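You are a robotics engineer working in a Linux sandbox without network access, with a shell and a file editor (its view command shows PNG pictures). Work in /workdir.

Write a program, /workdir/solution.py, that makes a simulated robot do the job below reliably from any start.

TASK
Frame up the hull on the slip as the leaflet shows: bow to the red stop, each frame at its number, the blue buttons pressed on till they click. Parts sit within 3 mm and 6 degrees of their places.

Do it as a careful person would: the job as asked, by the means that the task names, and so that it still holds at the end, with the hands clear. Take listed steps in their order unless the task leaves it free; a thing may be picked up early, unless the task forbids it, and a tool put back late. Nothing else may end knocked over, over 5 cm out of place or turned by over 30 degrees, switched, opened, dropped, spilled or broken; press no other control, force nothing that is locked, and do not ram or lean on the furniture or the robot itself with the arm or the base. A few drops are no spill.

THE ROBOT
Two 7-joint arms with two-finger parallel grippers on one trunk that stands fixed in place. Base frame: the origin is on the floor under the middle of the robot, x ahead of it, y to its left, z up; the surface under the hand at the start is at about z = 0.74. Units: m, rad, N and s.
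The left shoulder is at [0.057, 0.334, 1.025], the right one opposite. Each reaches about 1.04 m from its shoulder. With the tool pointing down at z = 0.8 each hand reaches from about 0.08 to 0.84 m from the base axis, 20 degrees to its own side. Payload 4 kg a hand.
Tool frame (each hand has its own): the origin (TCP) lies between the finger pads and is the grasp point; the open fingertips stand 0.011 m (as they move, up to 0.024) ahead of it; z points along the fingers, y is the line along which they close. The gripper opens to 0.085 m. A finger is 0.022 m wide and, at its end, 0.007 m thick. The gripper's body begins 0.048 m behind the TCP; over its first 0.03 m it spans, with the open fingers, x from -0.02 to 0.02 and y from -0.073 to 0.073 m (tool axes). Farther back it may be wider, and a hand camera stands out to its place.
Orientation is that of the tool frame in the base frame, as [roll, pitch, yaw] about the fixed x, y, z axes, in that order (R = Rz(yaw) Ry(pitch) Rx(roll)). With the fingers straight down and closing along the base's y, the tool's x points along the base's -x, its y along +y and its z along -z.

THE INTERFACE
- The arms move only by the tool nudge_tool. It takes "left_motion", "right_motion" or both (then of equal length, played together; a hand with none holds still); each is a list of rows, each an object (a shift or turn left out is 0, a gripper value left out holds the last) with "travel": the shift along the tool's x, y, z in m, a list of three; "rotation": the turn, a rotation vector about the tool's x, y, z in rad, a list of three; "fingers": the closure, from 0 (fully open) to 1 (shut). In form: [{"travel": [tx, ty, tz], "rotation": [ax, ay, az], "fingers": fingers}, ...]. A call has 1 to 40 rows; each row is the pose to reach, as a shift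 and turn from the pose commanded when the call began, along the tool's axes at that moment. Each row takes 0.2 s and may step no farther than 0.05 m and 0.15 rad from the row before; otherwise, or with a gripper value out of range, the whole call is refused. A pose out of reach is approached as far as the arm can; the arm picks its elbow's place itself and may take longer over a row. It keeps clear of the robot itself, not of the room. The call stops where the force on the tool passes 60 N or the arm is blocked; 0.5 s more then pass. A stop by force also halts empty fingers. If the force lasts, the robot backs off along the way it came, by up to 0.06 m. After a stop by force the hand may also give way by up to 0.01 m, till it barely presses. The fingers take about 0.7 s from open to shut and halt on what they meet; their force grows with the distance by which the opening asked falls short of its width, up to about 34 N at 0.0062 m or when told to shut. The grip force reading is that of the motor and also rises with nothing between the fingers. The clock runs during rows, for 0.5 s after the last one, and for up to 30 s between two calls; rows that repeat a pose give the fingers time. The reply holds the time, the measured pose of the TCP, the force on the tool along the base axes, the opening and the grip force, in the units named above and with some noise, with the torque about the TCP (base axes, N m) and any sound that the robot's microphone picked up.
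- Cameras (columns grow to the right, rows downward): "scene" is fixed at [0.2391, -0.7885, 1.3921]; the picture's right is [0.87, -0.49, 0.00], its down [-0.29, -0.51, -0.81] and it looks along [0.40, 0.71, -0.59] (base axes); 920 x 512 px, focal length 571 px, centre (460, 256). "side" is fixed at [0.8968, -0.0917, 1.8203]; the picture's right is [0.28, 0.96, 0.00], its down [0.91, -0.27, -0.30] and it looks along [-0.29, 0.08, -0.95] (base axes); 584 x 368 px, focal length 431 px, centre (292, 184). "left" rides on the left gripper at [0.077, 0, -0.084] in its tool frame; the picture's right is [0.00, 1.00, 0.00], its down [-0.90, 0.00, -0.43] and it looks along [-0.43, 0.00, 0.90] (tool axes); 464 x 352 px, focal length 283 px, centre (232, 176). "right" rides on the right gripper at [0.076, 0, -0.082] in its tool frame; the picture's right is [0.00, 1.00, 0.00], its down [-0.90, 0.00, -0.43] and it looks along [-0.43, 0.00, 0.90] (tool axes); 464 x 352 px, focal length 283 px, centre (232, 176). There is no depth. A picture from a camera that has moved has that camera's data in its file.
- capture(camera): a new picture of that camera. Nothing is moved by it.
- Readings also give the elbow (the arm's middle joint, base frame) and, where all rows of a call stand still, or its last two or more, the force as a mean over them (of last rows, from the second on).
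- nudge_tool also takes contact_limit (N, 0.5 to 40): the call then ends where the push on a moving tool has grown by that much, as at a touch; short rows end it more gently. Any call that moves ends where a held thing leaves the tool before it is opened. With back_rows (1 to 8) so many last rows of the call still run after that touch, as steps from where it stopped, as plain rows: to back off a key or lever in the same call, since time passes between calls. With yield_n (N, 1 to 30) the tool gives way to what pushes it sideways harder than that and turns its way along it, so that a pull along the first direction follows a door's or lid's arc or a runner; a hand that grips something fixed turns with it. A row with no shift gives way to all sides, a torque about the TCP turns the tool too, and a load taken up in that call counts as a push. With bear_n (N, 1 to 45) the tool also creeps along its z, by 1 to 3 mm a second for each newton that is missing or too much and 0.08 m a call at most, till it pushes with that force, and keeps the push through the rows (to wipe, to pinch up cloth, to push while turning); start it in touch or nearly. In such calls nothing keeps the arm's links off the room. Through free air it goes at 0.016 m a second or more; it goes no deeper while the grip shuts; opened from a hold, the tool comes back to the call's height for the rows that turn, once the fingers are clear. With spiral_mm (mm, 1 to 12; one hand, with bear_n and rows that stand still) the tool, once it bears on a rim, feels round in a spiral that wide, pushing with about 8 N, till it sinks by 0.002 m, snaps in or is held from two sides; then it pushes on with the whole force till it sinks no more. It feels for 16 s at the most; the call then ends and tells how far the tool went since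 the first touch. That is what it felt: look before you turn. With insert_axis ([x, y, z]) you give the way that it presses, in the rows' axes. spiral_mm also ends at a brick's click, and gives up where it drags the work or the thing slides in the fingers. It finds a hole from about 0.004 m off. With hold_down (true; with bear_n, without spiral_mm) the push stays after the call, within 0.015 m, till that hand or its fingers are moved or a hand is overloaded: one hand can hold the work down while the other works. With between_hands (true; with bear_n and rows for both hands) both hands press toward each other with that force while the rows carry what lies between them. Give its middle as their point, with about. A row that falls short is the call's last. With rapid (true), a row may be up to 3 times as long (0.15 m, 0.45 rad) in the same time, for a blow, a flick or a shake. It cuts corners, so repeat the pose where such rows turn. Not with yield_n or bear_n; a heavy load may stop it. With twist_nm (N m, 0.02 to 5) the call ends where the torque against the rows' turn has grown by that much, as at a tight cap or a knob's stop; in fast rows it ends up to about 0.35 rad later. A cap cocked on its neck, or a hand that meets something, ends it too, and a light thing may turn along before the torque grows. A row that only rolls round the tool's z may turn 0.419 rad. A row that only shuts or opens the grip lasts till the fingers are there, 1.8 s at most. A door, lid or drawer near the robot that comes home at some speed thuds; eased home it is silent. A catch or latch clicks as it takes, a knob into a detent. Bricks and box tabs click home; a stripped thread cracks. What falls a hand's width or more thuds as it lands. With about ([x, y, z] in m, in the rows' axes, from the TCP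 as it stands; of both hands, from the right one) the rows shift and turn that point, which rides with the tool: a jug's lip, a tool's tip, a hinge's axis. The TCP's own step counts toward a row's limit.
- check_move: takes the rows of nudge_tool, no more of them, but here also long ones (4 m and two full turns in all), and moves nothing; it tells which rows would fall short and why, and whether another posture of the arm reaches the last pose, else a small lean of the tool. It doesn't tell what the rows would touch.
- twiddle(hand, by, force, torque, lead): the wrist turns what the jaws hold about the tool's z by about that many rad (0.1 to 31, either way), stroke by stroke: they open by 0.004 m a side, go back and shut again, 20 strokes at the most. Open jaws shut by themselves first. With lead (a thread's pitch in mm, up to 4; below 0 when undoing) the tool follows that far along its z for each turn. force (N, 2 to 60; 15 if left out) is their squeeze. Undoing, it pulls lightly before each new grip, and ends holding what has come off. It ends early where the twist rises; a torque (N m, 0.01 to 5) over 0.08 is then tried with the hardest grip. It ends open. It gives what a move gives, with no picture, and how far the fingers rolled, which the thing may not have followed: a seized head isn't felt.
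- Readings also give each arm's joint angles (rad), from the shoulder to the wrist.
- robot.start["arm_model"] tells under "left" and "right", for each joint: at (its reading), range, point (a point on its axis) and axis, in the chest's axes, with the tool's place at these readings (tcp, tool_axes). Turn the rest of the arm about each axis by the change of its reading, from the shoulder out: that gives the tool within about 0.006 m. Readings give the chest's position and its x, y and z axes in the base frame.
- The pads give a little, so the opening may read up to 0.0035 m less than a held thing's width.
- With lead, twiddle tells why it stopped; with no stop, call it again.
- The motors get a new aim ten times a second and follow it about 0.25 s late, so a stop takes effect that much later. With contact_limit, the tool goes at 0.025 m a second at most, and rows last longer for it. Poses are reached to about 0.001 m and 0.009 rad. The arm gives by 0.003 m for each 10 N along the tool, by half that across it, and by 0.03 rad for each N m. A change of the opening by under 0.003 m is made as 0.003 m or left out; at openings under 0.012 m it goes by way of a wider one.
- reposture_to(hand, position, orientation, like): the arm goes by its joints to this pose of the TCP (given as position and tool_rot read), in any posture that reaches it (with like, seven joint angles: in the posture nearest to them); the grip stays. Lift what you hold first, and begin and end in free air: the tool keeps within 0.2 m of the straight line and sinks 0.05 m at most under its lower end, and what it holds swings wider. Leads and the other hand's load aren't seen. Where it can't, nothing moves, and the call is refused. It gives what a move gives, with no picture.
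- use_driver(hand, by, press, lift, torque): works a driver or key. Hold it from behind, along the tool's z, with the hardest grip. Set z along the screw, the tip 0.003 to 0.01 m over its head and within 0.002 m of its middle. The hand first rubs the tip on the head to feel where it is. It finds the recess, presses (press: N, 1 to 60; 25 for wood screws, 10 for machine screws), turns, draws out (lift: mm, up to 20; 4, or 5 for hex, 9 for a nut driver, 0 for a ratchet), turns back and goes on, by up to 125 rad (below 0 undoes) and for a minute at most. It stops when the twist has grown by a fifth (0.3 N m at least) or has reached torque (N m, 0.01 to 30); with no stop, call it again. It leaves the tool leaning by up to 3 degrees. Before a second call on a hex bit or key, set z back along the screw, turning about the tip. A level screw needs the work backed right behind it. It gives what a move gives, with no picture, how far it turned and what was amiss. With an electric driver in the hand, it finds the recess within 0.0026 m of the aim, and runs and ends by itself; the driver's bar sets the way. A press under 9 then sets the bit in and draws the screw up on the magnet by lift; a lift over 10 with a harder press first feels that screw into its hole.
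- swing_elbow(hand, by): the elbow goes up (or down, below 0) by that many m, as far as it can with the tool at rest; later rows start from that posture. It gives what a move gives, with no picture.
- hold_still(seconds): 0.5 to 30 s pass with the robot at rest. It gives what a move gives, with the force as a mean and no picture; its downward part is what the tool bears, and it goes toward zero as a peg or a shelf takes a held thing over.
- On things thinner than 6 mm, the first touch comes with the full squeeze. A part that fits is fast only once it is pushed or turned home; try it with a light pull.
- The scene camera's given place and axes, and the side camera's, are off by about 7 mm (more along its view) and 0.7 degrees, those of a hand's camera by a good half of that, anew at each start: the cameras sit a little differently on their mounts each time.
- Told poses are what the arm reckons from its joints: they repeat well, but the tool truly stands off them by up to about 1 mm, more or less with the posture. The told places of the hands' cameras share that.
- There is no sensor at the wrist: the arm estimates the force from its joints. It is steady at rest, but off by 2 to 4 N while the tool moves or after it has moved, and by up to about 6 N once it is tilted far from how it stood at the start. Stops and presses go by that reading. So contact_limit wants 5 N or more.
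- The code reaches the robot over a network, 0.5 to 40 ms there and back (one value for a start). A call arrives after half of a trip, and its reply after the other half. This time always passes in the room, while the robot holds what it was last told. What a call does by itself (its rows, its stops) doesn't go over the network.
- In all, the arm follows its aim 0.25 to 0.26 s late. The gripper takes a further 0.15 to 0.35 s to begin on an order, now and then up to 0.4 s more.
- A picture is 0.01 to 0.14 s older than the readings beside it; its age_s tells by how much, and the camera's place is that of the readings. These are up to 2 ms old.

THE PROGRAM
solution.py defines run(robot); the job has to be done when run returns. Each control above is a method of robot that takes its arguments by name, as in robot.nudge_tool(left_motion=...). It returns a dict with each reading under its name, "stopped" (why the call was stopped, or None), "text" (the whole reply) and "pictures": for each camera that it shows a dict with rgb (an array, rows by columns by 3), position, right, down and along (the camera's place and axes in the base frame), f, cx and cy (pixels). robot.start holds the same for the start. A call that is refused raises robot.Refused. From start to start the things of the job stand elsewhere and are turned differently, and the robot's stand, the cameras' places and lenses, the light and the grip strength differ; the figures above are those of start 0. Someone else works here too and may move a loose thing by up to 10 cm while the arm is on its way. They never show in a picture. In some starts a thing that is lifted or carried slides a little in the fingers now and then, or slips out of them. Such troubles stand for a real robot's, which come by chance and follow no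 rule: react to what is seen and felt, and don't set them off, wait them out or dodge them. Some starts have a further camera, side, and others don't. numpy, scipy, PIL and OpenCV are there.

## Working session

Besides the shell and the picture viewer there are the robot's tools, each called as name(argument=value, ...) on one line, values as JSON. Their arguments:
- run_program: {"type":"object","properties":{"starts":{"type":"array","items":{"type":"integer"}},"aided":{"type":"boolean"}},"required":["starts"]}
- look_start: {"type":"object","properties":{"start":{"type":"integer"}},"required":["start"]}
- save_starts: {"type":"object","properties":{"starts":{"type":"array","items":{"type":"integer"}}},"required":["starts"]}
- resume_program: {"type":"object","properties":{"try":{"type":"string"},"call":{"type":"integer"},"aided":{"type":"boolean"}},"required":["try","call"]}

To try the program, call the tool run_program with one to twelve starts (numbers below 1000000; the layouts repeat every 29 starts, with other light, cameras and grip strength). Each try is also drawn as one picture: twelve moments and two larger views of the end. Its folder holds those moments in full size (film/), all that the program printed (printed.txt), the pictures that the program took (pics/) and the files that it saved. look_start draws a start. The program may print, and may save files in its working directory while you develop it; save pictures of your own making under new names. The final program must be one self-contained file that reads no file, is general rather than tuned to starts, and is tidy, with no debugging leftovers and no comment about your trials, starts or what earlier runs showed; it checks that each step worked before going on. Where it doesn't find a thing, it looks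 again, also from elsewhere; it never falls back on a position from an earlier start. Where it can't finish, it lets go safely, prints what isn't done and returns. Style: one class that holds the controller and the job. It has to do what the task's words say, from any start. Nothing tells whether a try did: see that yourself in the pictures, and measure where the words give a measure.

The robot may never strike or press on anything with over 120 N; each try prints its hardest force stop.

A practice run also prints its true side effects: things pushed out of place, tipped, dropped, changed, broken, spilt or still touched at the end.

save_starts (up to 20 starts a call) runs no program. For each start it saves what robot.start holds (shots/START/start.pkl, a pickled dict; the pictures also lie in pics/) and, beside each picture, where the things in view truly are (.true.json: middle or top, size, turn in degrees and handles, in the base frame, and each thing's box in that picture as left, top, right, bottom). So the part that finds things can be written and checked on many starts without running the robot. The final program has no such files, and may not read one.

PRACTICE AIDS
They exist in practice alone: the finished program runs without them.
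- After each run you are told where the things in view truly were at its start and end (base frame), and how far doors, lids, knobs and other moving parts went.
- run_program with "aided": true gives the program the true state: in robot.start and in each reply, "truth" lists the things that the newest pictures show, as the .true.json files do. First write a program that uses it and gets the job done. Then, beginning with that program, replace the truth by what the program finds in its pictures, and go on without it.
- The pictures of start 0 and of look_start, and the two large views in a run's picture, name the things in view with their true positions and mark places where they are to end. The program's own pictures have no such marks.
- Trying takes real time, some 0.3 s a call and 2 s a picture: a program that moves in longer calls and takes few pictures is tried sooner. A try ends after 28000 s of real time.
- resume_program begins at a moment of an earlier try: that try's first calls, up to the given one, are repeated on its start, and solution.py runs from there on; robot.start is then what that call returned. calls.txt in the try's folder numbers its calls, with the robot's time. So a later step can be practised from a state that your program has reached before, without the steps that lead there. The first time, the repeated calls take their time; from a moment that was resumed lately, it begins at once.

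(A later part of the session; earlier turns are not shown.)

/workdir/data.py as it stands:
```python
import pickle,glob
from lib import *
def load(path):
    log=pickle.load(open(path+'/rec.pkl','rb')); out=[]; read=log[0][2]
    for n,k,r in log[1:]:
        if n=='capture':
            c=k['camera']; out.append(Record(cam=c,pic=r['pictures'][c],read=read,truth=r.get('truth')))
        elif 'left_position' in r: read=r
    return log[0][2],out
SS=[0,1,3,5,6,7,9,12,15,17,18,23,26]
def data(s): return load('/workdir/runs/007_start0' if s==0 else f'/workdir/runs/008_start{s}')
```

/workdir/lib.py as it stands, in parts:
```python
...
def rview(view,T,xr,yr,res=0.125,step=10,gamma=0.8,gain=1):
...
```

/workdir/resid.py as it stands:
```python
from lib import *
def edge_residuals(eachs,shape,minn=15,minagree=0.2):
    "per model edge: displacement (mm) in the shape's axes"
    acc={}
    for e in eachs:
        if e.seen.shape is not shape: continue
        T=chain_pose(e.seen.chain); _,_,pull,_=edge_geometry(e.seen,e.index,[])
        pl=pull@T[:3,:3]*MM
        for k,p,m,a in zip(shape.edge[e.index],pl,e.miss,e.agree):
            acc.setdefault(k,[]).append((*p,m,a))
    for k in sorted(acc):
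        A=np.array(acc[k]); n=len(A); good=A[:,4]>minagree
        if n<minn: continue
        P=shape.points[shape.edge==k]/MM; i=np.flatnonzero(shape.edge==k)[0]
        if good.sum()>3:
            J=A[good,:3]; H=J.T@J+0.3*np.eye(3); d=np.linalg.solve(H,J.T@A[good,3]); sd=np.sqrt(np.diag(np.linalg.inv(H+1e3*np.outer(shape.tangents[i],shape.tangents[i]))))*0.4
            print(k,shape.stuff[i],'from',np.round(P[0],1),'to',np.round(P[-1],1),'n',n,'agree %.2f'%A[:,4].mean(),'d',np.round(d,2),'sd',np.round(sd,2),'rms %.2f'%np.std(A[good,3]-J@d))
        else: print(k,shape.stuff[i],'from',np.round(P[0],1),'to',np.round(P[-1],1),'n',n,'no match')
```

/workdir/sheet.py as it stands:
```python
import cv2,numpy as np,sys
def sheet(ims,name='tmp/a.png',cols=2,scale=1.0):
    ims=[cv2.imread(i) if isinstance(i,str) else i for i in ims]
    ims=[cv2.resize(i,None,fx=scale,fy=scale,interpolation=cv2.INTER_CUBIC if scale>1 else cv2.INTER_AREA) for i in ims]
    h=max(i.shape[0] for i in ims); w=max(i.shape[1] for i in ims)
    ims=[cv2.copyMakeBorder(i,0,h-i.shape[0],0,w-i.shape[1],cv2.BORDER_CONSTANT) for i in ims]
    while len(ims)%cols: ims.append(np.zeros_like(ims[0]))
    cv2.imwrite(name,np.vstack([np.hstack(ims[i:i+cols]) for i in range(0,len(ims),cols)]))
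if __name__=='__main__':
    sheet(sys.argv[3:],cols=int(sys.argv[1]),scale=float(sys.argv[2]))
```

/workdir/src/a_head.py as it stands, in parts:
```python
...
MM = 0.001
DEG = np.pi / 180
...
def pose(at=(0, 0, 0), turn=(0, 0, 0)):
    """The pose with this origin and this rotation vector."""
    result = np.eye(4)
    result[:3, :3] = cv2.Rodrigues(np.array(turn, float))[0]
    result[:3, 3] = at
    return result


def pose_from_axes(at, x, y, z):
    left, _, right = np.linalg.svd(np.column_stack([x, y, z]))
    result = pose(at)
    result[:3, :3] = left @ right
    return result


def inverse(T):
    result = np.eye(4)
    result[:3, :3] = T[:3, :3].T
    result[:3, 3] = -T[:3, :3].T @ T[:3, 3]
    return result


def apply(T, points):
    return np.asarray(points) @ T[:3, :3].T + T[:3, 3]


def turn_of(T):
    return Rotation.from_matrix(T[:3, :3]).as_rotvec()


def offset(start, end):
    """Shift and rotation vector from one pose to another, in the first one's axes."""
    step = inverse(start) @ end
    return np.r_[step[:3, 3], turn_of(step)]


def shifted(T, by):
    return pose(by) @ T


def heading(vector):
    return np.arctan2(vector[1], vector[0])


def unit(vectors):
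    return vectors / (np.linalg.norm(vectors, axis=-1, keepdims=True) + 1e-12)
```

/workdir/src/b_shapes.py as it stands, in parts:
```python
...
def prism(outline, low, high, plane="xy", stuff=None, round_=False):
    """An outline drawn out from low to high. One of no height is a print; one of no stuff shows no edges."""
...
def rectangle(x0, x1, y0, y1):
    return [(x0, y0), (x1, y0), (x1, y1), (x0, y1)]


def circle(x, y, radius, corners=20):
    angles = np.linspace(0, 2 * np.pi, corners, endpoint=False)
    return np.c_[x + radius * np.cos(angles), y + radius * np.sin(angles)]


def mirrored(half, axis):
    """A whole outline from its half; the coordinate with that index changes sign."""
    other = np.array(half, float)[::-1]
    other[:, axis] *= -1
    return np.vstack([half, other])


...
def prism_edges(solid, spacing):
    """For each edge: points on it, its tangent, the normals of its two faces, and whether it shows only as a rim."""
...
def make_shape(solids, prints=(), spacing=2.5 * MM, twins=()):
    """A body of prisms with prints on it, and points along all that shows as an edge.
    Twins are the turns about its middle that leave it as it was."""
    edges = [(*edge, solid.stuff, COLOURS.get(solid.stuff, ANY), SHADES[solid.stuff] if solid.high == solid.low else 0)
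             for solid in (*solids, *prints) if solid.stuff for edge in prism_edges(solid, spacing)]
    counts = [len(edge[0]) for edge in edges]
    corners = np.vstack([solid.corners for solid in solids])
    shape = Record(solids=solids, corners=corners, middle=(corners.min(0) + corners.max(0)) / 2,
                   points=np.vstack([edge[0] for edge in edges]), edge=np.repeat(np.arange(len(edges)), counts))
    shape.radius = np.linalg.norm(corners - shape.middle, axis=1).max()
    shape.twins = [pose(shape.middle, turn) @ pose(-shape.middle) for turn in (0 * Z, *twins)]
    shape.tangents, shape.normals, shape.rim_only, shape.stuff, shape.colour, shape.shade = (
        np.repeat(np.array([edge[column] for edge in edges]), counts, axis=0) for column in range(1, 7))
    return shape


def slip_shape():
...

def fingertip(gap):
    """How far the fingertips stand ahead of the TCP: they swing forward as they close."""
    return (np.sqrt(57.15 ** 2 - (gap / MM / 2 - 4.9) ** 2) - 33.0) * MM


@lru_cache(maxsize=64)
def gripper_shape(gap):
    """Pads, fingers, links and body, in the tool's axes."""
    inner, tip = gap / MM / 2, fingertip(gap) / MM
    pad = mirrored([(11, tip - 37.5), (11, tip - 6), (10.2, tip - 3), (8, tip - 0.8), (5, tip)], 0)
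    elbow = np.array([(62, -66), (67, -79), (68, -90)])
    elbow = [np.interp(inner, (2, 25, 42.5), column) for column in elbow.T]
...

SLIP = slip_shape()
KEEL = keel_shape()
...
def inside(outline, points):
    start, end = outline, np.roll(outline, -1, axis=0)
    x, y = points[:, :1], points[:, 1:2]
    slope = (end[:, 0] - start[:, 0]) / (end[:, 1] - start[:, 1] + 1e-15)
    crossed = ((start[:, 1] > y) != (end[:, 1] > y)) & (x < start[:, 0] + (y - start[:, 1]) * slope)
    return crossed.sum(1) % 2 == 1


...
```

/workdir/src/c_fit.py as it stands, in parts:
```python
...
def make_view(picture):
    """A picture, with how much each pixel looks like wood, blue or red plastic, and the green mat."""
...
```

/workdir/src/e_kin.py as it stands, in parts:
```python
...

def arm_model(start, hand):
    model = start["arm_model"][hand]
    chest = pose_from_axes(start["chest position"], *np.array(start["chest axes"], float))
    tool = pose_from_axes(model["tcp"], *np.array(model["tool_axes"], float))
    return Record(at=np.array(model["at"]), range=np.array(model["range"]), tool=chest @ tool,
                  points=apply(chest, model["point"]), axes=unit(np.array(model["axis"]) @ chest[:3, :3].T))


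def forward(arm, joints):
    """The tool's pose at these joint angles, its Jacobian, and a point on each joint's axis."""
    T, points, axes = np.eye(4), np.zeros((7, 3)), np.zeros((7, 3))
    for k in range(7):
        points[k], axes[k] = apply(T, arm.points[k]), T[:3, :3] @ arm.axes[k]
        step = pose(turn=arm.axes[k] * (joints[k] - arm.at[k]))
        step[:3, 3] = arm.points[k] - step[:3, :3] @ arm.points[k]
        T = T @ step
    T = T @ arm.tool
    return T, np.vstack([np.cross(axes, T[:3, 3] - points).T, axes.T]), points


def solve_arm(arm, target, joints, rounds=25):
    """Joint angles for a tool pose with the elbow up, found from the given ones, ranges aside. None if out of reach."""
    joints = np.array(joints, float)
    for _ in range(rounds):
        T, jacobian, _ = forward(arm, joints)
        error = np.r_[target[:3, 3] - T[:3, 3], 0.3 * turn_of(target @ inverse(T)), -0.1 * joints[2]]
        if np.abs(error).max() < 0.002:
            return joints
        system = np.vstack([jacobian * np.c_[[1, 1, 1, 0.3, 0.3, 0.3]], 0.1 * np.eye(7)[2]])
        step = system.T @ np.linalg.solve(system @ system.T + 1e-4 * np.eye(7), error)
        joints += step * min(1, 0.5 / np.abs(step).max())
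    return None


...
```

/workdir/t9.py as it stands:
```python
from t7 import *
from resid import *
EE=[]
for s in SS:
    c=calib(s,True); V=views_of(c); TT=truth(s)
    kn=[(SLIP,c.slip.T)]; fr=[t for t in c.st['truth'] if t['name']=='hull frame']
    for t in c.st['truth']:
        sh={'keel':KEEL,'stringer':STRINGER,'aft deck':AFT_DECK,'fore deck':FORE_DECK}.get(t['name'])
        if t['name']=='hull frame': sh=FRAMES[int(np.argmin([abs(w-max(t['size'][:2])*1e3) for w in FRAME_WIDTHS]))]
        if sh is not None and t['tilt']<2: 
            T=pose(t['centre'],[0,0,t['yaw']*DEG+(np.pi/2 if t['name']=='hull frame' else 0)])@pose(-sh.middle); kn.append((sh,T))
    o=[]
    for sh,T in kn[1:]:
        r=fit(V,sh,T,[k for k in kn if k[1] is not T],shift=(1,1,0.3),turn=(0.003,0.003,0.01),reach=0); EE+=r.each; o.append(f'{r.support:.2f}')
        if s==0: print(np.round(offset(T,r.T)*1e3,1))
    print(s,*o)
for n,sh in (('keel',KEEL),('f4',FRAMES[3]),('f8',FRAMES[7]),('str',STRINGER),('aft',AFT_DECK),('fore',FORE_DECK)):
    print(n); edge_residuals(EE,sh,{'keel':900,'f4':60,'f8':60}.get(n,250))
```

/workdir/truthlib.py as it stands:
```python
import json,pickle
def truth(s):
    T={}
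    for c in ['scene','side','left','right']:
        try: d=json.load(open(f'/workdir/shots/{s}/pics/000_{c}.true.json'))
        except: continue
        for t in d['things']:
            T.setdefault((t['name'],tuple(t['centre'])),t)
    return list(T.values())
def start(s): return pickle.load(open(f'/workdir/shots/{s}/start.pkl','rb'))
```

```bash
cd /workdir && sed -i 's/; TT=truth(s)//' t9.py && python t9.py | cut -c1-150 | sed 's/  */ /g; s/ sd \[.*\] rms/ rms/'
```

```text
[-0.1 -0.5 0.5 -2.2 3.5 1.2]
[-0.7 -0.5 0. -4.1 0.2 4.6]
[-0.6 -0.1 -0.2 1.6 -1. -1.3]
[-0.7 -0.6 -0. -6.3 2.1 4.2]
[-0.7 -0.5 0.3 -3.3 -2.3 -0.5]
[-0.5 -0.3 0.2 -0.6 0.7 -0.7]
[-1. -0.1 0.4 4. 3.3 4.5]
[-0.6 -0.5 -0.1 -7.2 -2.7 -0.8]
[-0.8 -0.4 -0.1 -4.7 0.5 -2.7]
[ 0.6 -0.9 -0.6 -7.1 4.4 -2.4]
[-0.1 0.4 -0.8 -2.2 -1.8 -7.6]
[ 1. -0.8 0.6 0. -5.5 -0.9]
0 0.62 0.65 0.60 0.59 0.69 0.61 0.57 0.66 0.61 0.63 0.46 0.82
1 0.61 0.73 0.64 0.63 0.74 0.67 0.65 0.71 0.64 0.54 0.62 0.71 0.75
3 0.56 0.65 0.56 0.56 0.66 0.58 0.56 0.63 0.56 0.66 0.57 0.74
5 0.63 0.67 0.60 0.62 0.67 0.64 0.61 0.66 0.58 0.60 0.63 0.79
6 0.61 0.71 0.63 0.68 0.71 0.67 0.67 0.69 0.63 0.48 0.60 0.75
7 0.62 0.71 0.65 0.63 0.72 0.64 0.66 0.69 0.64 0.54 0.44 0.76
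9 0.57 0.63 0.56 0.58 0.63 0.56 0.53 0.62 0.56 0.57 0.75 0.79
12 0.66 0.75 0.70 0.70 0.78 0.72 0.71 0.75 0.68 0.64 0.68 0.71
15 0.62 0.67 0.62 0.61 0.70 0.65 0.62 0.68 0.61 0.53 0.65 0.81
17 0.67 0.72 0.66 0.65 0.71 0.65 0.64 0.69 0.64 0.60 0.61 0.80 0.73
18 0.59 0.71 0.64 0.67 0.71 0.65 0.57 0.71 0.63 0.58 0.64 0.78
23 0.50 0.65 0.54 0.54 0.66 0.57 0.54 0.61 0.60 0.41 0.57
26 0.61 0.64 0.58 0.62 0.64 0.58 0.58 0.63 0.59 0.57 0.62 0.80
keel
3 ply from [121.2 2. 11.1] to [151.8 2. 26.9] n 1111 agree 0.52 d [ 0.12 -0.23 -0.24] rms 0.45
45 ply from [108.9 2. 62. ] to [81.1 2. 62. ] n 939 agree 0.64 d [0. 0.3 0.28] rms 0.41
46 ply from [108.9 -2. 62. ] to [81.1 -2. 62. ] n 902 agree 0.69 d [ 0. -0.19 -0.09] rms 0.36
63 ply from [70.9 2. 62. ] to [43.1 2. 62. ] n 908 agree 0.59 d [0. 0.44 0.45] rms 0.45
64 ply from [70.9 -2. 62. ] to [43.1 -2. 62. ] n 903 agree 0.72 d [ 0. -0.15 -0.07] rms 0.33
171 ply from [-81.1 2. 62. ] to [-108.9 2. 62. ] n 918 agree 0.63 d [-0. 0.35 0.34] rms 0.48
228 ply from [-162. 2. 60.7] to [-162. 2. 1.3] n 1154 agree 0.34 d [-0.1 -0.31 0. ] rms 0.35
231 ply from [-160.7 2. -0. ] to [118.7 2. -0. ] n 10666 agree 0.46 d [-0. -0.1 -0.31] rms 0.54
f4
3 ply from [-21.4 2. 45.7] to [-21.4 2. 35.3] n 130 agree 0.53 d [-0.42 -0.47 0. ] rms 0.36
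4 ply from [-21.4 -2. 45.7] to [-21.4 -2. 35.3] n 123 agree 0.78 d [-0.12 0.09 0. ] rms 0.28
10 ply from [-26.6 -2. 35.3] to [-26.6 -2. 45.7] n 90 agree 0.63 d [ 0.17 -0.44 -0. ] rms 0.52
15 ply from [-29.5 2. 50. ] to [-48.6 2. 50. ] n 205 agree 0.77 d [-0. 0.05 0.01] rms 0.14
16 ply from [-29.5 -2. 50. ] to [-48.6 -2. 50. ] n 208 agree 0.74 d [ 0. -0.27 0.7 ] rms 0.19
22 ply from [-49.7 -2. 42.7] to [-43.3 -2. 15.2] n 156 agree 0.76 d [-0.21 -0.09 -0.05] rms 0.18
25 ply from [-41.9 -2. 13.3] to [-28.8 -2. 4.7] n 182 agree 0.79 d [ 0.17 -0.18 0.25] rms 0.20
28 ply from [-26.4 -2. 3.7] to [-13.3 -2. 0.3] n 156 agree 0.69 d [ 0.2 -0.21 0.79] rms 0.32
31 ply from [-10.6 -2. 0. ] to [-5.2 -2. 0. ] n 78 agree 0.68 d [-0. -0.35 1.26] rms 0.57
37 ply from [-2.4 -2. 4.4] to [-2.4 -2. 23.6] n 208 agree 0.66 d [ 0.41 0.33 -0. ] rms 0.32
42 ply from [ 2.4 2. 23.6] to [2.4 2. 4.4] n 78 agree 0.64 d [ 0.84 -0.35 0. ] rms 0.26
43 ply from [ 2.4 -2. 23.6] to [ 2.4 -2. 4.4] n 208 agree 0.56 d [-0.47 0.01 -0. ] rms 0.53
49 ply from [ 5.2 -2. 0. ] to [10.6 -2. 0. ] n 78 agree 0.70 d [-0. -0.65 1.65] rms 0.48
52 ply from [13.3 -2. 0.3] to [26.4 -2. 3.7] n 156 agree 0.69 d [-0.19 -0.36 0.74] rms 0.48
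55 ply from [28.8 -2. 4.7] to [41.9 -2. 13.3] n 182 agree 0.78 d [-0.17 -0.15 0.26] rms 0.25
58 ply from [43.3 -2. 15.2] to [49.7 -2. 42.8] n 312 agree 0.71 d [ 0.91 0.71 -0.21] rms 0.47
63 ply from [48.6 2. 50. ] to [29.5 2. 50. ] n 200 agree 0.80 d [-0. -0.04 -0.03] rms 0.16
64 ply from [48.6 -2. 50. ] to [29.5 -2. 50. ] n 208 agree 0.80 d [-0. -0.15 0.5 ] rms 0.19
69 ply from [26.6 2. 45.7] to [26.6 2. 35.3] n 130 agree 0.71 d [-0.56 -0.13 -0. ] rms 0.20
70 ply from [26.6 -2. 45.7] to [26.6 -2. 35.3] n 130 agree 0.85 d [ 0.06 0.2 -0. ] rms 0.13
76 ply from [21.4 -2. 35.3] to [21.4 -2. 45.7] n 130 agree 0.55 d [ 0.27 0.26 -0. ] rms 0.73
81 ply from [18.6 2. 50. ] to [-18.6 2. 50. ] n 375 agree 0.76 d [-0. 0.18 -0.27] rms 0.14
82 ply from [18.6 -2. 50. ] to [-18.6 -2. 50. ] n 390 agree 0.66 d [-0. -0.27 0.28] rms 0.45
f8
4 ply from [-30.8 -2. 42.7] to [-26.8 -2. 15.2] n 312 agree 0.46 d [0.46 0.54 0.07] rms 0.45
7 ply from [-25.7 -2. 13. ] to [-18.2 -2. 5. ] n 130 agree 0.29 d [0.55 0.2 0.52] rms 0.38
10 ply from [-16. -2. 3.5] to [-8.7 -2. 0.5] n 104 agree 0.65 d [ 0.07 -0.65 0.17] rms 0.58
18 ply from [-2.4 2. 4.4] to [-2.4 2. 23.6] n 78 agree 0.80 d [-0.22 -0.13 -0. ] rms 0.14
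19 ply from [-2.4 -2. 4.4] to [-2.4 -2. 23.6] n 104 agree 0.64 d [0.34 0.06 0. ] rms 0.30
25 ply from [ 2.4 -2. 23.6] to [ 2.4 -2. 4.4] n 104 agree 0.61 d [-0.31 -0.07 0. ] rms 0.31
34 ply from [ 8.7 -2. 0.5] to [16. -2. 3.5] n 104 agree 0.65 d [-0.19 -0.62 0.46] rms 0.55
37 ply from [18.2 -2. 5. ] to [25.7 -2. 13. ] n 130 agree 0.18 d [ 0.49 0.83 -0.46] rms 0.58
40 ply from [26.8 -2. 15.2] to [30.8 -2. 42.8] n 156 agree 0.20 d [-0.61 0.04 0.09] rms 0.42
45 ply from [29.7 2. 50. ] to [-29.7 2. 50. ] n 624 agree 0.77 d [-0. -0.23 0.54] rms 0.20
46 ply from [29.7 -2. 50. ] to [-29.7 -2. 50. ] n 624 agree 0.66 d [-0. -0.15 0.39] rms 0.47
str
0 oak from [-126.7 2. -0. ] to [126.7 2. -0. ] n 7400 agree 0.47 d [-0. 0.05 0.24] rms 0.73
1 oak from [-126.7 -2. 0. ] to [126.7 -2. 0. ] n 3414 agree 0.02 d [0. 0.11 0.46] rms 0.56
3 oak from [128. 2. 1.3] to [128. 2. 14.7] n 437 agree 0.33 d [-0.13 0.13 0. ] rms 0.45
4 oak from [128. -2. 1.3] to [128. -2. 14.7] n 331 agree 0.18 d [0.05 0.24 0. ] rms 0.44
6 oak from [126.7 2. 16. ] to [-126.7 2. 16. ] n 11256 agree 0.79 d [-0. -0.03 -0.06] rms 0.37
7 oak from [126.7 -2. 16. ] to [-126.7 -2. 16. ] n 12234 agree 0.76 d [-0. -0.05 -0.08] rms 0.37
9 oak from [-128. 2. 14.7] to [-128. 2. 1.3] n 382 agree 0.28 d [-0. 0.02 -0. ] rms 0.44
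10 oak from [-128. -2. 14.7] to [-128. -2. 1.3] n 291 agree 0.21 d [ 0.03 0.28 -0. ] rms 0.38
aft
1 ply from [-79.2 -36.2 4. ] to [-34.2 -42.8 4. ] n 528 agree 0.87 d [-0.02 -0.17 -0.01] rms 0.23
4 ply from [-31.7 -43.1 4. ] to [ 3.7 -46.9 4. ] n 388 agree 0.88 d [-0.01 -0.12 -0.31] rms 0.23
7 ply from [ 6.3 -47.1 4. ] to [ 41.7 -50.9 4. ] n 360 agree 0.88 d [-0.03 -0.3 -1.93] rms 0.22
10 ply from [ 44.3 -50.9 4. ] to [ 79.2 -49.1 4. ] n 311 agree 0.87 d [ 0. -0.07 -0.49] rms 0.24
13 ply from [ 80.5 -47.7 4. ] to [80.5 47.7 4. ] n 567 agree 0.90 d [0.08 0. 0.02] rms 0.19
16 ply from [79.2 49.1 4. ] to [44.3 50.9 4. ] n 307 agree 0.88 d [ 0.01 0.14 -0.15] rms 0.24
19 ply from [41.7 50.9 4. ] to [ 6.3 47.1 4. ] n 363 agree 0.89 d [-0.01 0.07 0.41] rms 0.24
22 ply from [ 3.7 46.9 4. ] to [-31.7 43.1 4. ] n 385 agree 0.89 d [-0.01 0.13 -0.38] rms 0.25
24 ply from [-34.2 42.8 0. ] to [-79.2 36.2 0. ] n 345 agree 0.41 d [ 0.05 -0.32 0.45] rms 0.63
25 ply from [-34.2 42.8 4. ] to [-79.2 36.2 4. ] n 669 agree 0.87 d [-0.02 0.15 -0.27] rms 0.26
27 ply from [-80.5 34.7 0. ] to [-80.5 -34.7 0. ] n 621 agree 0.36 d [ 1.49 0. -1.16] rms 0.49
28 ply from [-80.5 34.7 4. ] to [-80.5 -34.7 4. ] n 953 agree 0.84 d [-0.61 0. 0.47] rms 0.22
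31 oak from [-18.8 -14. 19. ] to [ 18.8 -14. 19. ] n 384 agree 0.55 d [ 0. -0.2 2.87] rms 0.43
34 oak from [ 20. -12.7 19. ] to [20. 12.7 19. ] n 264 agree 0.66 d [ 0.26 0. -0.04] rms 0.39
37 oak from [18.8 14. 19. ] to [-18.8 14. 19. ] n 384 agree 0.64 d [-0. -0.25 2.12] rms 0.57
40 oak from [-20. 12.7 19. ] to [-20. -12.7 19. ] n 264 agree 0.71 d [ 0.16 -0. 0.06] rms 0.47
fore
34 ply from [-83.5 47.7 4. ] to [-83.5 -47.7 4. ] n 315 agree 0.87 d [-0.11 -0. -0.07] rms 0.24
```

```bash
cd /workdir && cat > t10.py <<'E'
from data import *
from truthlib import start,truth
st=start(0); v=make_view(st['pictures']['scene']); C=v.told
ray=lambda p:C[:3,:3]@np.r_[(np.array(p)-v.centre)/v.f,1]
g=lambda p:C[:3,3]+ray(p)*(0.74-C[2,3])/ray(p)[2]
a,b=g((580,295)),g((437,204)); n=unit(b-a)
for p,q in(((660,133),a),((490,70),b)): print(q,C[:3,3]+ray(p)*((q-C[:3,3])@n)/(ray(p)@n))
ims=[]
for s in range(0,29):
    st=start(s); k=np.array([t for t in truth(s) if t['name']=='keel'][0]['centre']); best=None
    for c in('scene','side'):
        v=make_view(st['pictures'][c]); 
        if best is None or v.told[2,2]<best.told[2,2]: best=v
    T=inverse(best.told)@pose_from_axes([k[0],k[1],0.745],-Y,-X,-Z)
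    ims.append(rview(best,T,(-480,480),(-420,160),res=3,step=100))
sheet(ims,cols=6)
A=arm_model(st,'left'); T,J,P=forward(A,np.zeros(7)); print(P,T[:3,3],A.axes)
E
python t10.py
```

```text
[ 0.807 -0.213  0.74 ] [ 0.954 -0.185  1.005]
[0.73 0.19 0.74] [0.876 0.217 1.006]
[[0.06  0.33  0.896]
 [0.06  0.335 1.025]
 [0.06  0.342 1.235]
 [0.06  0.335 1.446]
 [0.06  0.329 1.654]
 [0.06  0.329 1.76 ]
 [0.06  0.329 1.927]] [0.06  0.329 2.07 ] [[ 0.     0.    -1.   ]
 [ 0.691  0.723  0.   ]
 [ 0.289 -0.276  0.917]
 [-0.45   0.806  0.385]
 [ 0.855  0.513 -0.076]
 [-0.515  0.857  0.001]
 [ 0.001  0.001 -1.   ]]
```

View /workdir/tmp/a.png

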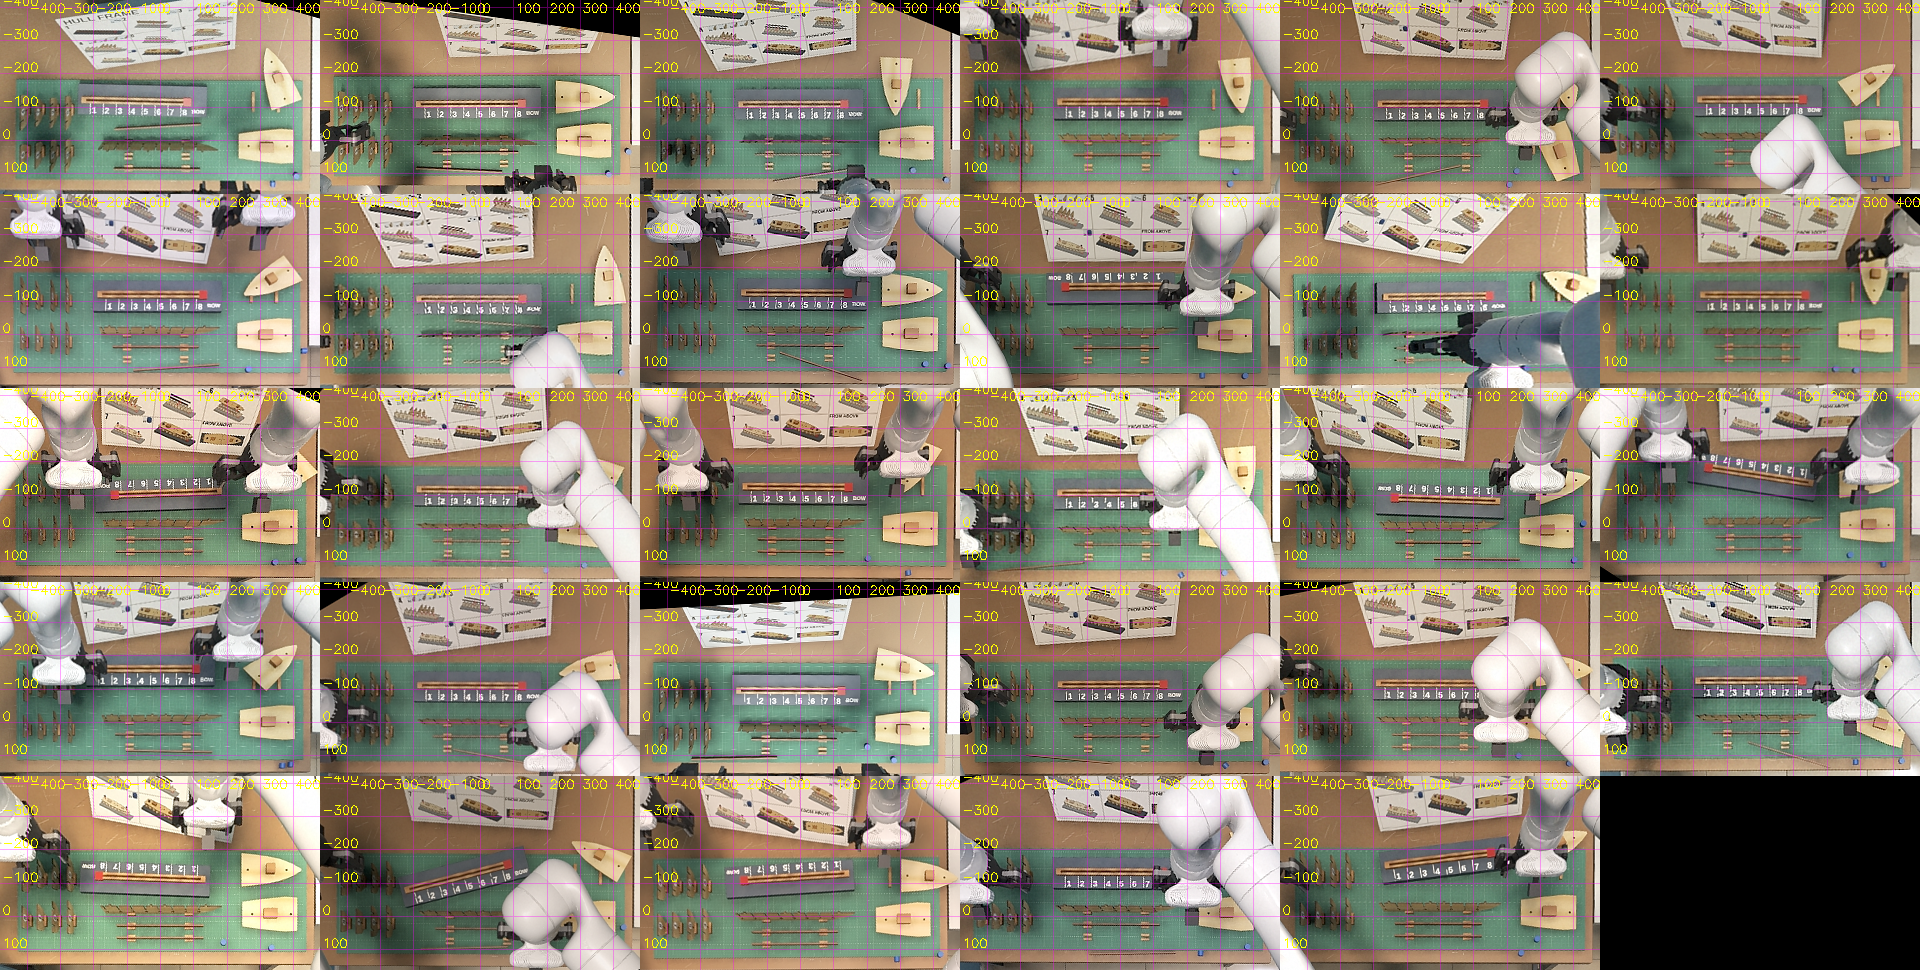

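```bash
cd /workdir && python - <<'E'
s=open('src/b_shapes.py').read()
s=s.replace('''    shape = Record(solids=solids, corners=corners, middle=(corners.min(0) + corners.max(0)) / 2,
                   points=np.vstack([edge[0] for edge in edges]), edge=np.repeat(np.arange(len(edges)), counts))
''','''    wire = np.vstack([corners, *(edge[0] for solid in solids for edge in prism_edges(solid, 4 * MM))])
    shape = Record(solids=solids, corners=corners, wire=wire, middle=(corners.min(0) + corners.max(0)) / 2,
                   points=np.vstack([edge[0] for edge in edges]), edge=np.repeat(np.arange(len(edges)), counts))
''')
s=s.replace('''@lru_cache(maxsize=64)
def gripper_shape(gap):
    """Pads, fingers, links and body, in the tool's axes."""
    inner, tip = gap / MM / 2, fingertip(gap) / MM
    pad = mirrored([(11, tip - 37.5), (11, tip - 6), (10.2, tip - 3), (8, tip - 0.8), (5, tip)], 0)
''','''@lru_cache(maxsize=64)
def gripper_shape(gap):
    """Pads, fingers, links and body, in the tool's axes. Its plain edges are the pads' sharp ones."""
    inner, tip = gap / MM / 2, fingertip(gap) / MM
    pad = PAD + (0, tip)
''')
s=s.replace('''def fingertip(gap):''','''PAD = mirrored([(11, -37.5), (11, -6), (10.2, -3), (8, -0.8), (5, 0)], 0)


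def fingertip(gap):''')
s=s.replace('''SLIP = slip_shape()''','''def wrist_shape():
    """The hand's camera, the wrist and the housing on it, in the tool's axes."""
    return make_shape([prism(rectangle(20, 104, -24, 24), -115, -68, stuff="grey"),
                       prism(circle(0, 0, 50, 8), -360, -110), prism(rectangle(0, 95, -50, 50), -220, -160)])


WRIST = wrist_shape()
SLIP = slip_shape()''')
s+='''

def reaches_into(shape, points, margin):
    """Whether any of the points, in the shape's axes, lies in it or within the margin of it."""
    points = points[(np.abs(points - shape.middle) < shape.corners.max(0) - shape.middle + margin).all(1)]
    for solid in shape.solids if len(points) else ():
        local = points @ solid.axes[:3, :3]
        low, high = np.r_[solid.outline.min(0), solid.low], np.r_[solid.outline.max(0), solid.high]
        flat = local[((local > low - margin) & (local < high + margin)).all(1), :2]
        if len(flat):
            sides, off = np.roll(solid.outline, -1, axis=0) - solid.outline, flat[:, None] - solid.outline
            along = np.clip((off * sides).sum(2) / ((sides ** 2).sum(1) + 1e-15), 0, 1)
            if inside(solid.outline, flat).any() or np.linalg.norm(off - along[..., None] * sides, axis=2).min() < margin:
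                return True
    return False


def clash(bodies, others, margin):
    """Whether any of the bodies comes within the margin of any of the others; each is a shape and its pose."""
    for (a, at_a), (b, at_b) in itertools.product(bodies, others):
        if np.linalg.norm(apply(at_a, a.middle) - apply(at_b, b.middle)) < a.radius + b.radius + margin:
            step = inverse(at_b) @ at_a
            if reaches_into(b, apply(step, a.wire), margin) or reaches_into(a, apply(inverse(step), b.wire), margin):
                return True
    return False


def lowest(bodies):
    return min(apply(T, shape.corners)[:, 2].min() for shape, T in bodies)


def hand_bodies(tool, gap):
    return [(gripper_shape(round(gap * 5, 3) / 5), tool), (WRIST, tool)]
'''
open('src/b_shapes.py','w').write(s)

s=open('src/a_head.py').read()
s=s.replace('''def heading(vector):''','''def raised(T, height):
    return pose(height * Z) @ T


def heading(vector):''').replace('''def shifted(T, by):
    return pose(by) @ T


''','')
s=s.replace('''def turn_of(T):
    return Rotation.from_matrix(T[:3, :3]).as_rotvec()
''','''def turn_of(T):
    return Rotation.from_matrix(T[:3, :3]).as_rotvec()


def turned(by, about):
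    """The pose that turns things by this rotation vector about that point."""
    return pose(about, by) @ pose(-np.asarray(about))
''')
open('src/a_head.py','w').write(s)
s=open('src/b_shapes.py').read()
s=s.replace("[pose(shape.middle, turn) @ pose(-shape.middle) for","[turned(turn, shape.middle) for")
open('src/b_shapes.py','w').write(s)

s=open('src/e_kin.py').read()
s=s.replace('''        step = pose(turn=arm.axes[k] * (joints[k] - arm.at[k]))
        step[:3, 3] = arm.points[k] - step[:3, :3] @ arm.points[k]
        T = T @ step
''','''        T = T @ turned(arm.axes[k] * (joints[k] - arm.at[k]), arm.points[k])
''')
a=s.index('def solve_arm')
s=s[:a]+'''def posture(arm, target):
    """Joint angles for a tool pose, with the elbow up and room left in every joint. None if there are none."""
    wrist = apply(target, -HAND_LENGTH * Z) - arm.points[1]
    if not 0.29 < np.linalg.norm(wrist) < 0.716:
        return None
    joints = np.array([-heading(wrist), 0.5, 0, 1.5, 0, 1.1, 0])
    joints[6] = (joints[0] * -1 - heading(target[:, 0]) + np.pi) % (2 * np.pi) - np.pi
    for _ in range(25):
        T, jacobian, _ = forward(arm, joints)
        error = np.r_[target[:3, 3] - T[:3, 3], 0.3 * turn_of(target @ inverse(T)), -0.1 * joints[2]]
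        if np.abs(error).max() < 0.002:
            joints = (joints + np.pi) % (2 * np.pi) - np.pi
            return joints if (np.abs(joints - arm.range.mean(1)) < np.ptp(arm.range, axis=1) / 2 - 0.13).all() else None
        system = np.vstack([jacobian * np.c_[[1, 1, 1, 0.3, 0.3, 0.3]], 0.1 * np.eye(7)[2]])
        step = system.T @ np.linalg.solve(system @ system.T + 1e-4 * np.eye(7), error)
        joints += step * min(1, 0.6 / np.abs(step).max())
    return None


def arm_line(arm, joints):
    """Points along the middle of the arm, from the shoulder to the gripper's body."""
    tool, _, points = forward(arm, joints)
    corners = [points[1], points[3], points[5], apply(tool, -0.16 * Z)]
    return np.vstack([np.linspace(a, b, 10) for a, b in zip(corners, corners[1:])])


def apart(line, other):
    return np.linalg.norm(line[:, None] - other, axis=2).min()


def between(start, end, shift=0.04, turn=0.12):
    """Poses on the straight way from start (left out) to end, no farther apart than these steps."""
    step = offset(start, end)
    count = int(np.ceil(max(np.linalg.norm(step[:3]) / shift, np.linalg.norm(step[3:]) / turn, 1e-6)))
    return [start @ pose(step[:3] * k / count, step[3:] * k / count) for k in range(1, count + 1)]
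'''
s=s.replace("def arm_model","HAND_LENGTH = 0.31\n\n\ndef arm_model")
open('src/e_kin.py','w').write(s)
E
python - <<'E'
import sys; sys.path.insert(0,'/workdir')
from lib import *
from truthlib import start
st=start(0); A=arm_model(st,'left')
def down(yaw,pitch=0,at=(0,0,0)): return pose(at,yaw*DEG*Z)@pose(turn=-pitch*DEG*Y)@pose(turn=np.pi*Y)
for yaw in (30,90,180,270):
  for at in ((0.6,0.334,0.85),(0.5,-0.1,0.85)):
    t=time.time(); T=down(yaw,0,at); print(yaw,heading(T[:,0]),posture(A,T),round(time.time()-t,4))
print(len(gripper_shape(0.02).wire),len(WRIST.wire))
log=pickle.load(open('/workdir/runs/008_start1/rec.pkl','rb')); print([r for n,k,r in log if n=='hold_still'][0]['text']); print([r for n,k,r in log if n=='hold_still'][0].keys())
E
df -h /workdir | tail -1; ls runs/008_start1 runs/008_start1/pics | head -20; head -5 runs/008_start1/calls.txt
```

```text
30 -2.6179938779914944 [-0.009  0.731  0.     1.443 -0.     0.967  2.628] 0.0012
30 -2.6179938779914944 [ 0.772  0.89   0.     1.104 -0.     1.146  1.846] 0.0008
90 -1.5707963267948968 [-0.009  0.731  0.     1.444 -0.     0.967  1.581] 0.0007
90 -1.5707963267948968 [ 0.772  0.89   0.     1.105 -0.     1.146  0.799] 0.0007
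180 -1.2246467991473532e-16 [-0.009  0.731  0.     1.444 -0.     0.967  0.01 ] 0.0007
180 -1.2246467991473532e-16 [ 0.772  0.891  0.     1.104 -0.     1.146 -0.772] 0.0007
270 1.5707963267948963 [-0.009  0.731  0.     1.443 -0.     0.967 -1.561] 0.0007
270 1.5707963267948963 [ 0.772  0.891  0.     1.104 -0.     1.147 -2.343] 0.0007
958 1100
clock: 6.9
left_position: [0.353, 0.4794, 1.02]
left_tool_rot: [3.14, -0.444, 0.002]
left_contact_force: [0.4, -0.5, -1.5]
left_mean force: [0.39, -0.45, -1.5]
left_wrist_torque: [0.15, -0.06, 0.23]
left_finger_gap: 0.0852
left_grip_force: 0.1
left_joint angles: [0.504, -0.356, 0.941, 2.208, 0.136, 0.747, 0.38]
left_elbow: [-0.0601, 0.4048, 1.421]
right_position: [0.375, -0.0283, 1.0261]
right_tool_rot: [-3.141, 0.0, -3.14]
right_contact_force: [0.1, -1.2, -0.7]
right_mean force: [0.0, -1.16, -0.62]
right_wrist_torque: [0.18, -0.06, -0.04]
right_finger_gap: 0.0852
right_grip_force: 0.1
right_joint angles: [0.681, 0.33, -0.11, 1.525, 0.037, 1.288, 2.346]
right_elbow: [0.1692, -0.2492, 1.423]
chest position: [0.0001, -0.0, 1.0248]
chest axes: [[1.0, 0.0, 0.0], [0.0, 1.0, 0.0], [0.0, 0.0, 1.0]]
dict_keys(['stopped', 'text', 'clock', 'left_position', 'left_tool_rot', 'left_contact_force', 'left_mean force', 'left_wrist_torque', 'left_finger_gap', 'left_grip_force', 'left_joint angles', 'left_elbow', 'right_position', 'right_tool_rot', 'right_contact_force', 'right_mean force', 'right_wrist_torque', 'right_finger_gap', 'right_grip_force', 'right_joint angles', 'right_elbow', 'chest position', 'chest axes', 'truth', 'pictures'])
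/dev/vda        252G  2.7G   79G   4% /
runs/008_start1:
calls.txt
film
film.png
pics
printed.txt
rec.pkl
solution.py

runs/008_start1/pics:
000_left.json
000_left.png
000_right.json
000_right.png
000_scene.json
000_scene.png
000_side.json
000_side.png
005_left.json
005_left.png
1 3.0 s nudge_tool
2 5.9 s nudge_tool
3 6.9 s hold_still
4 6.9 s capture
5 8.4 s nudge_tool
```

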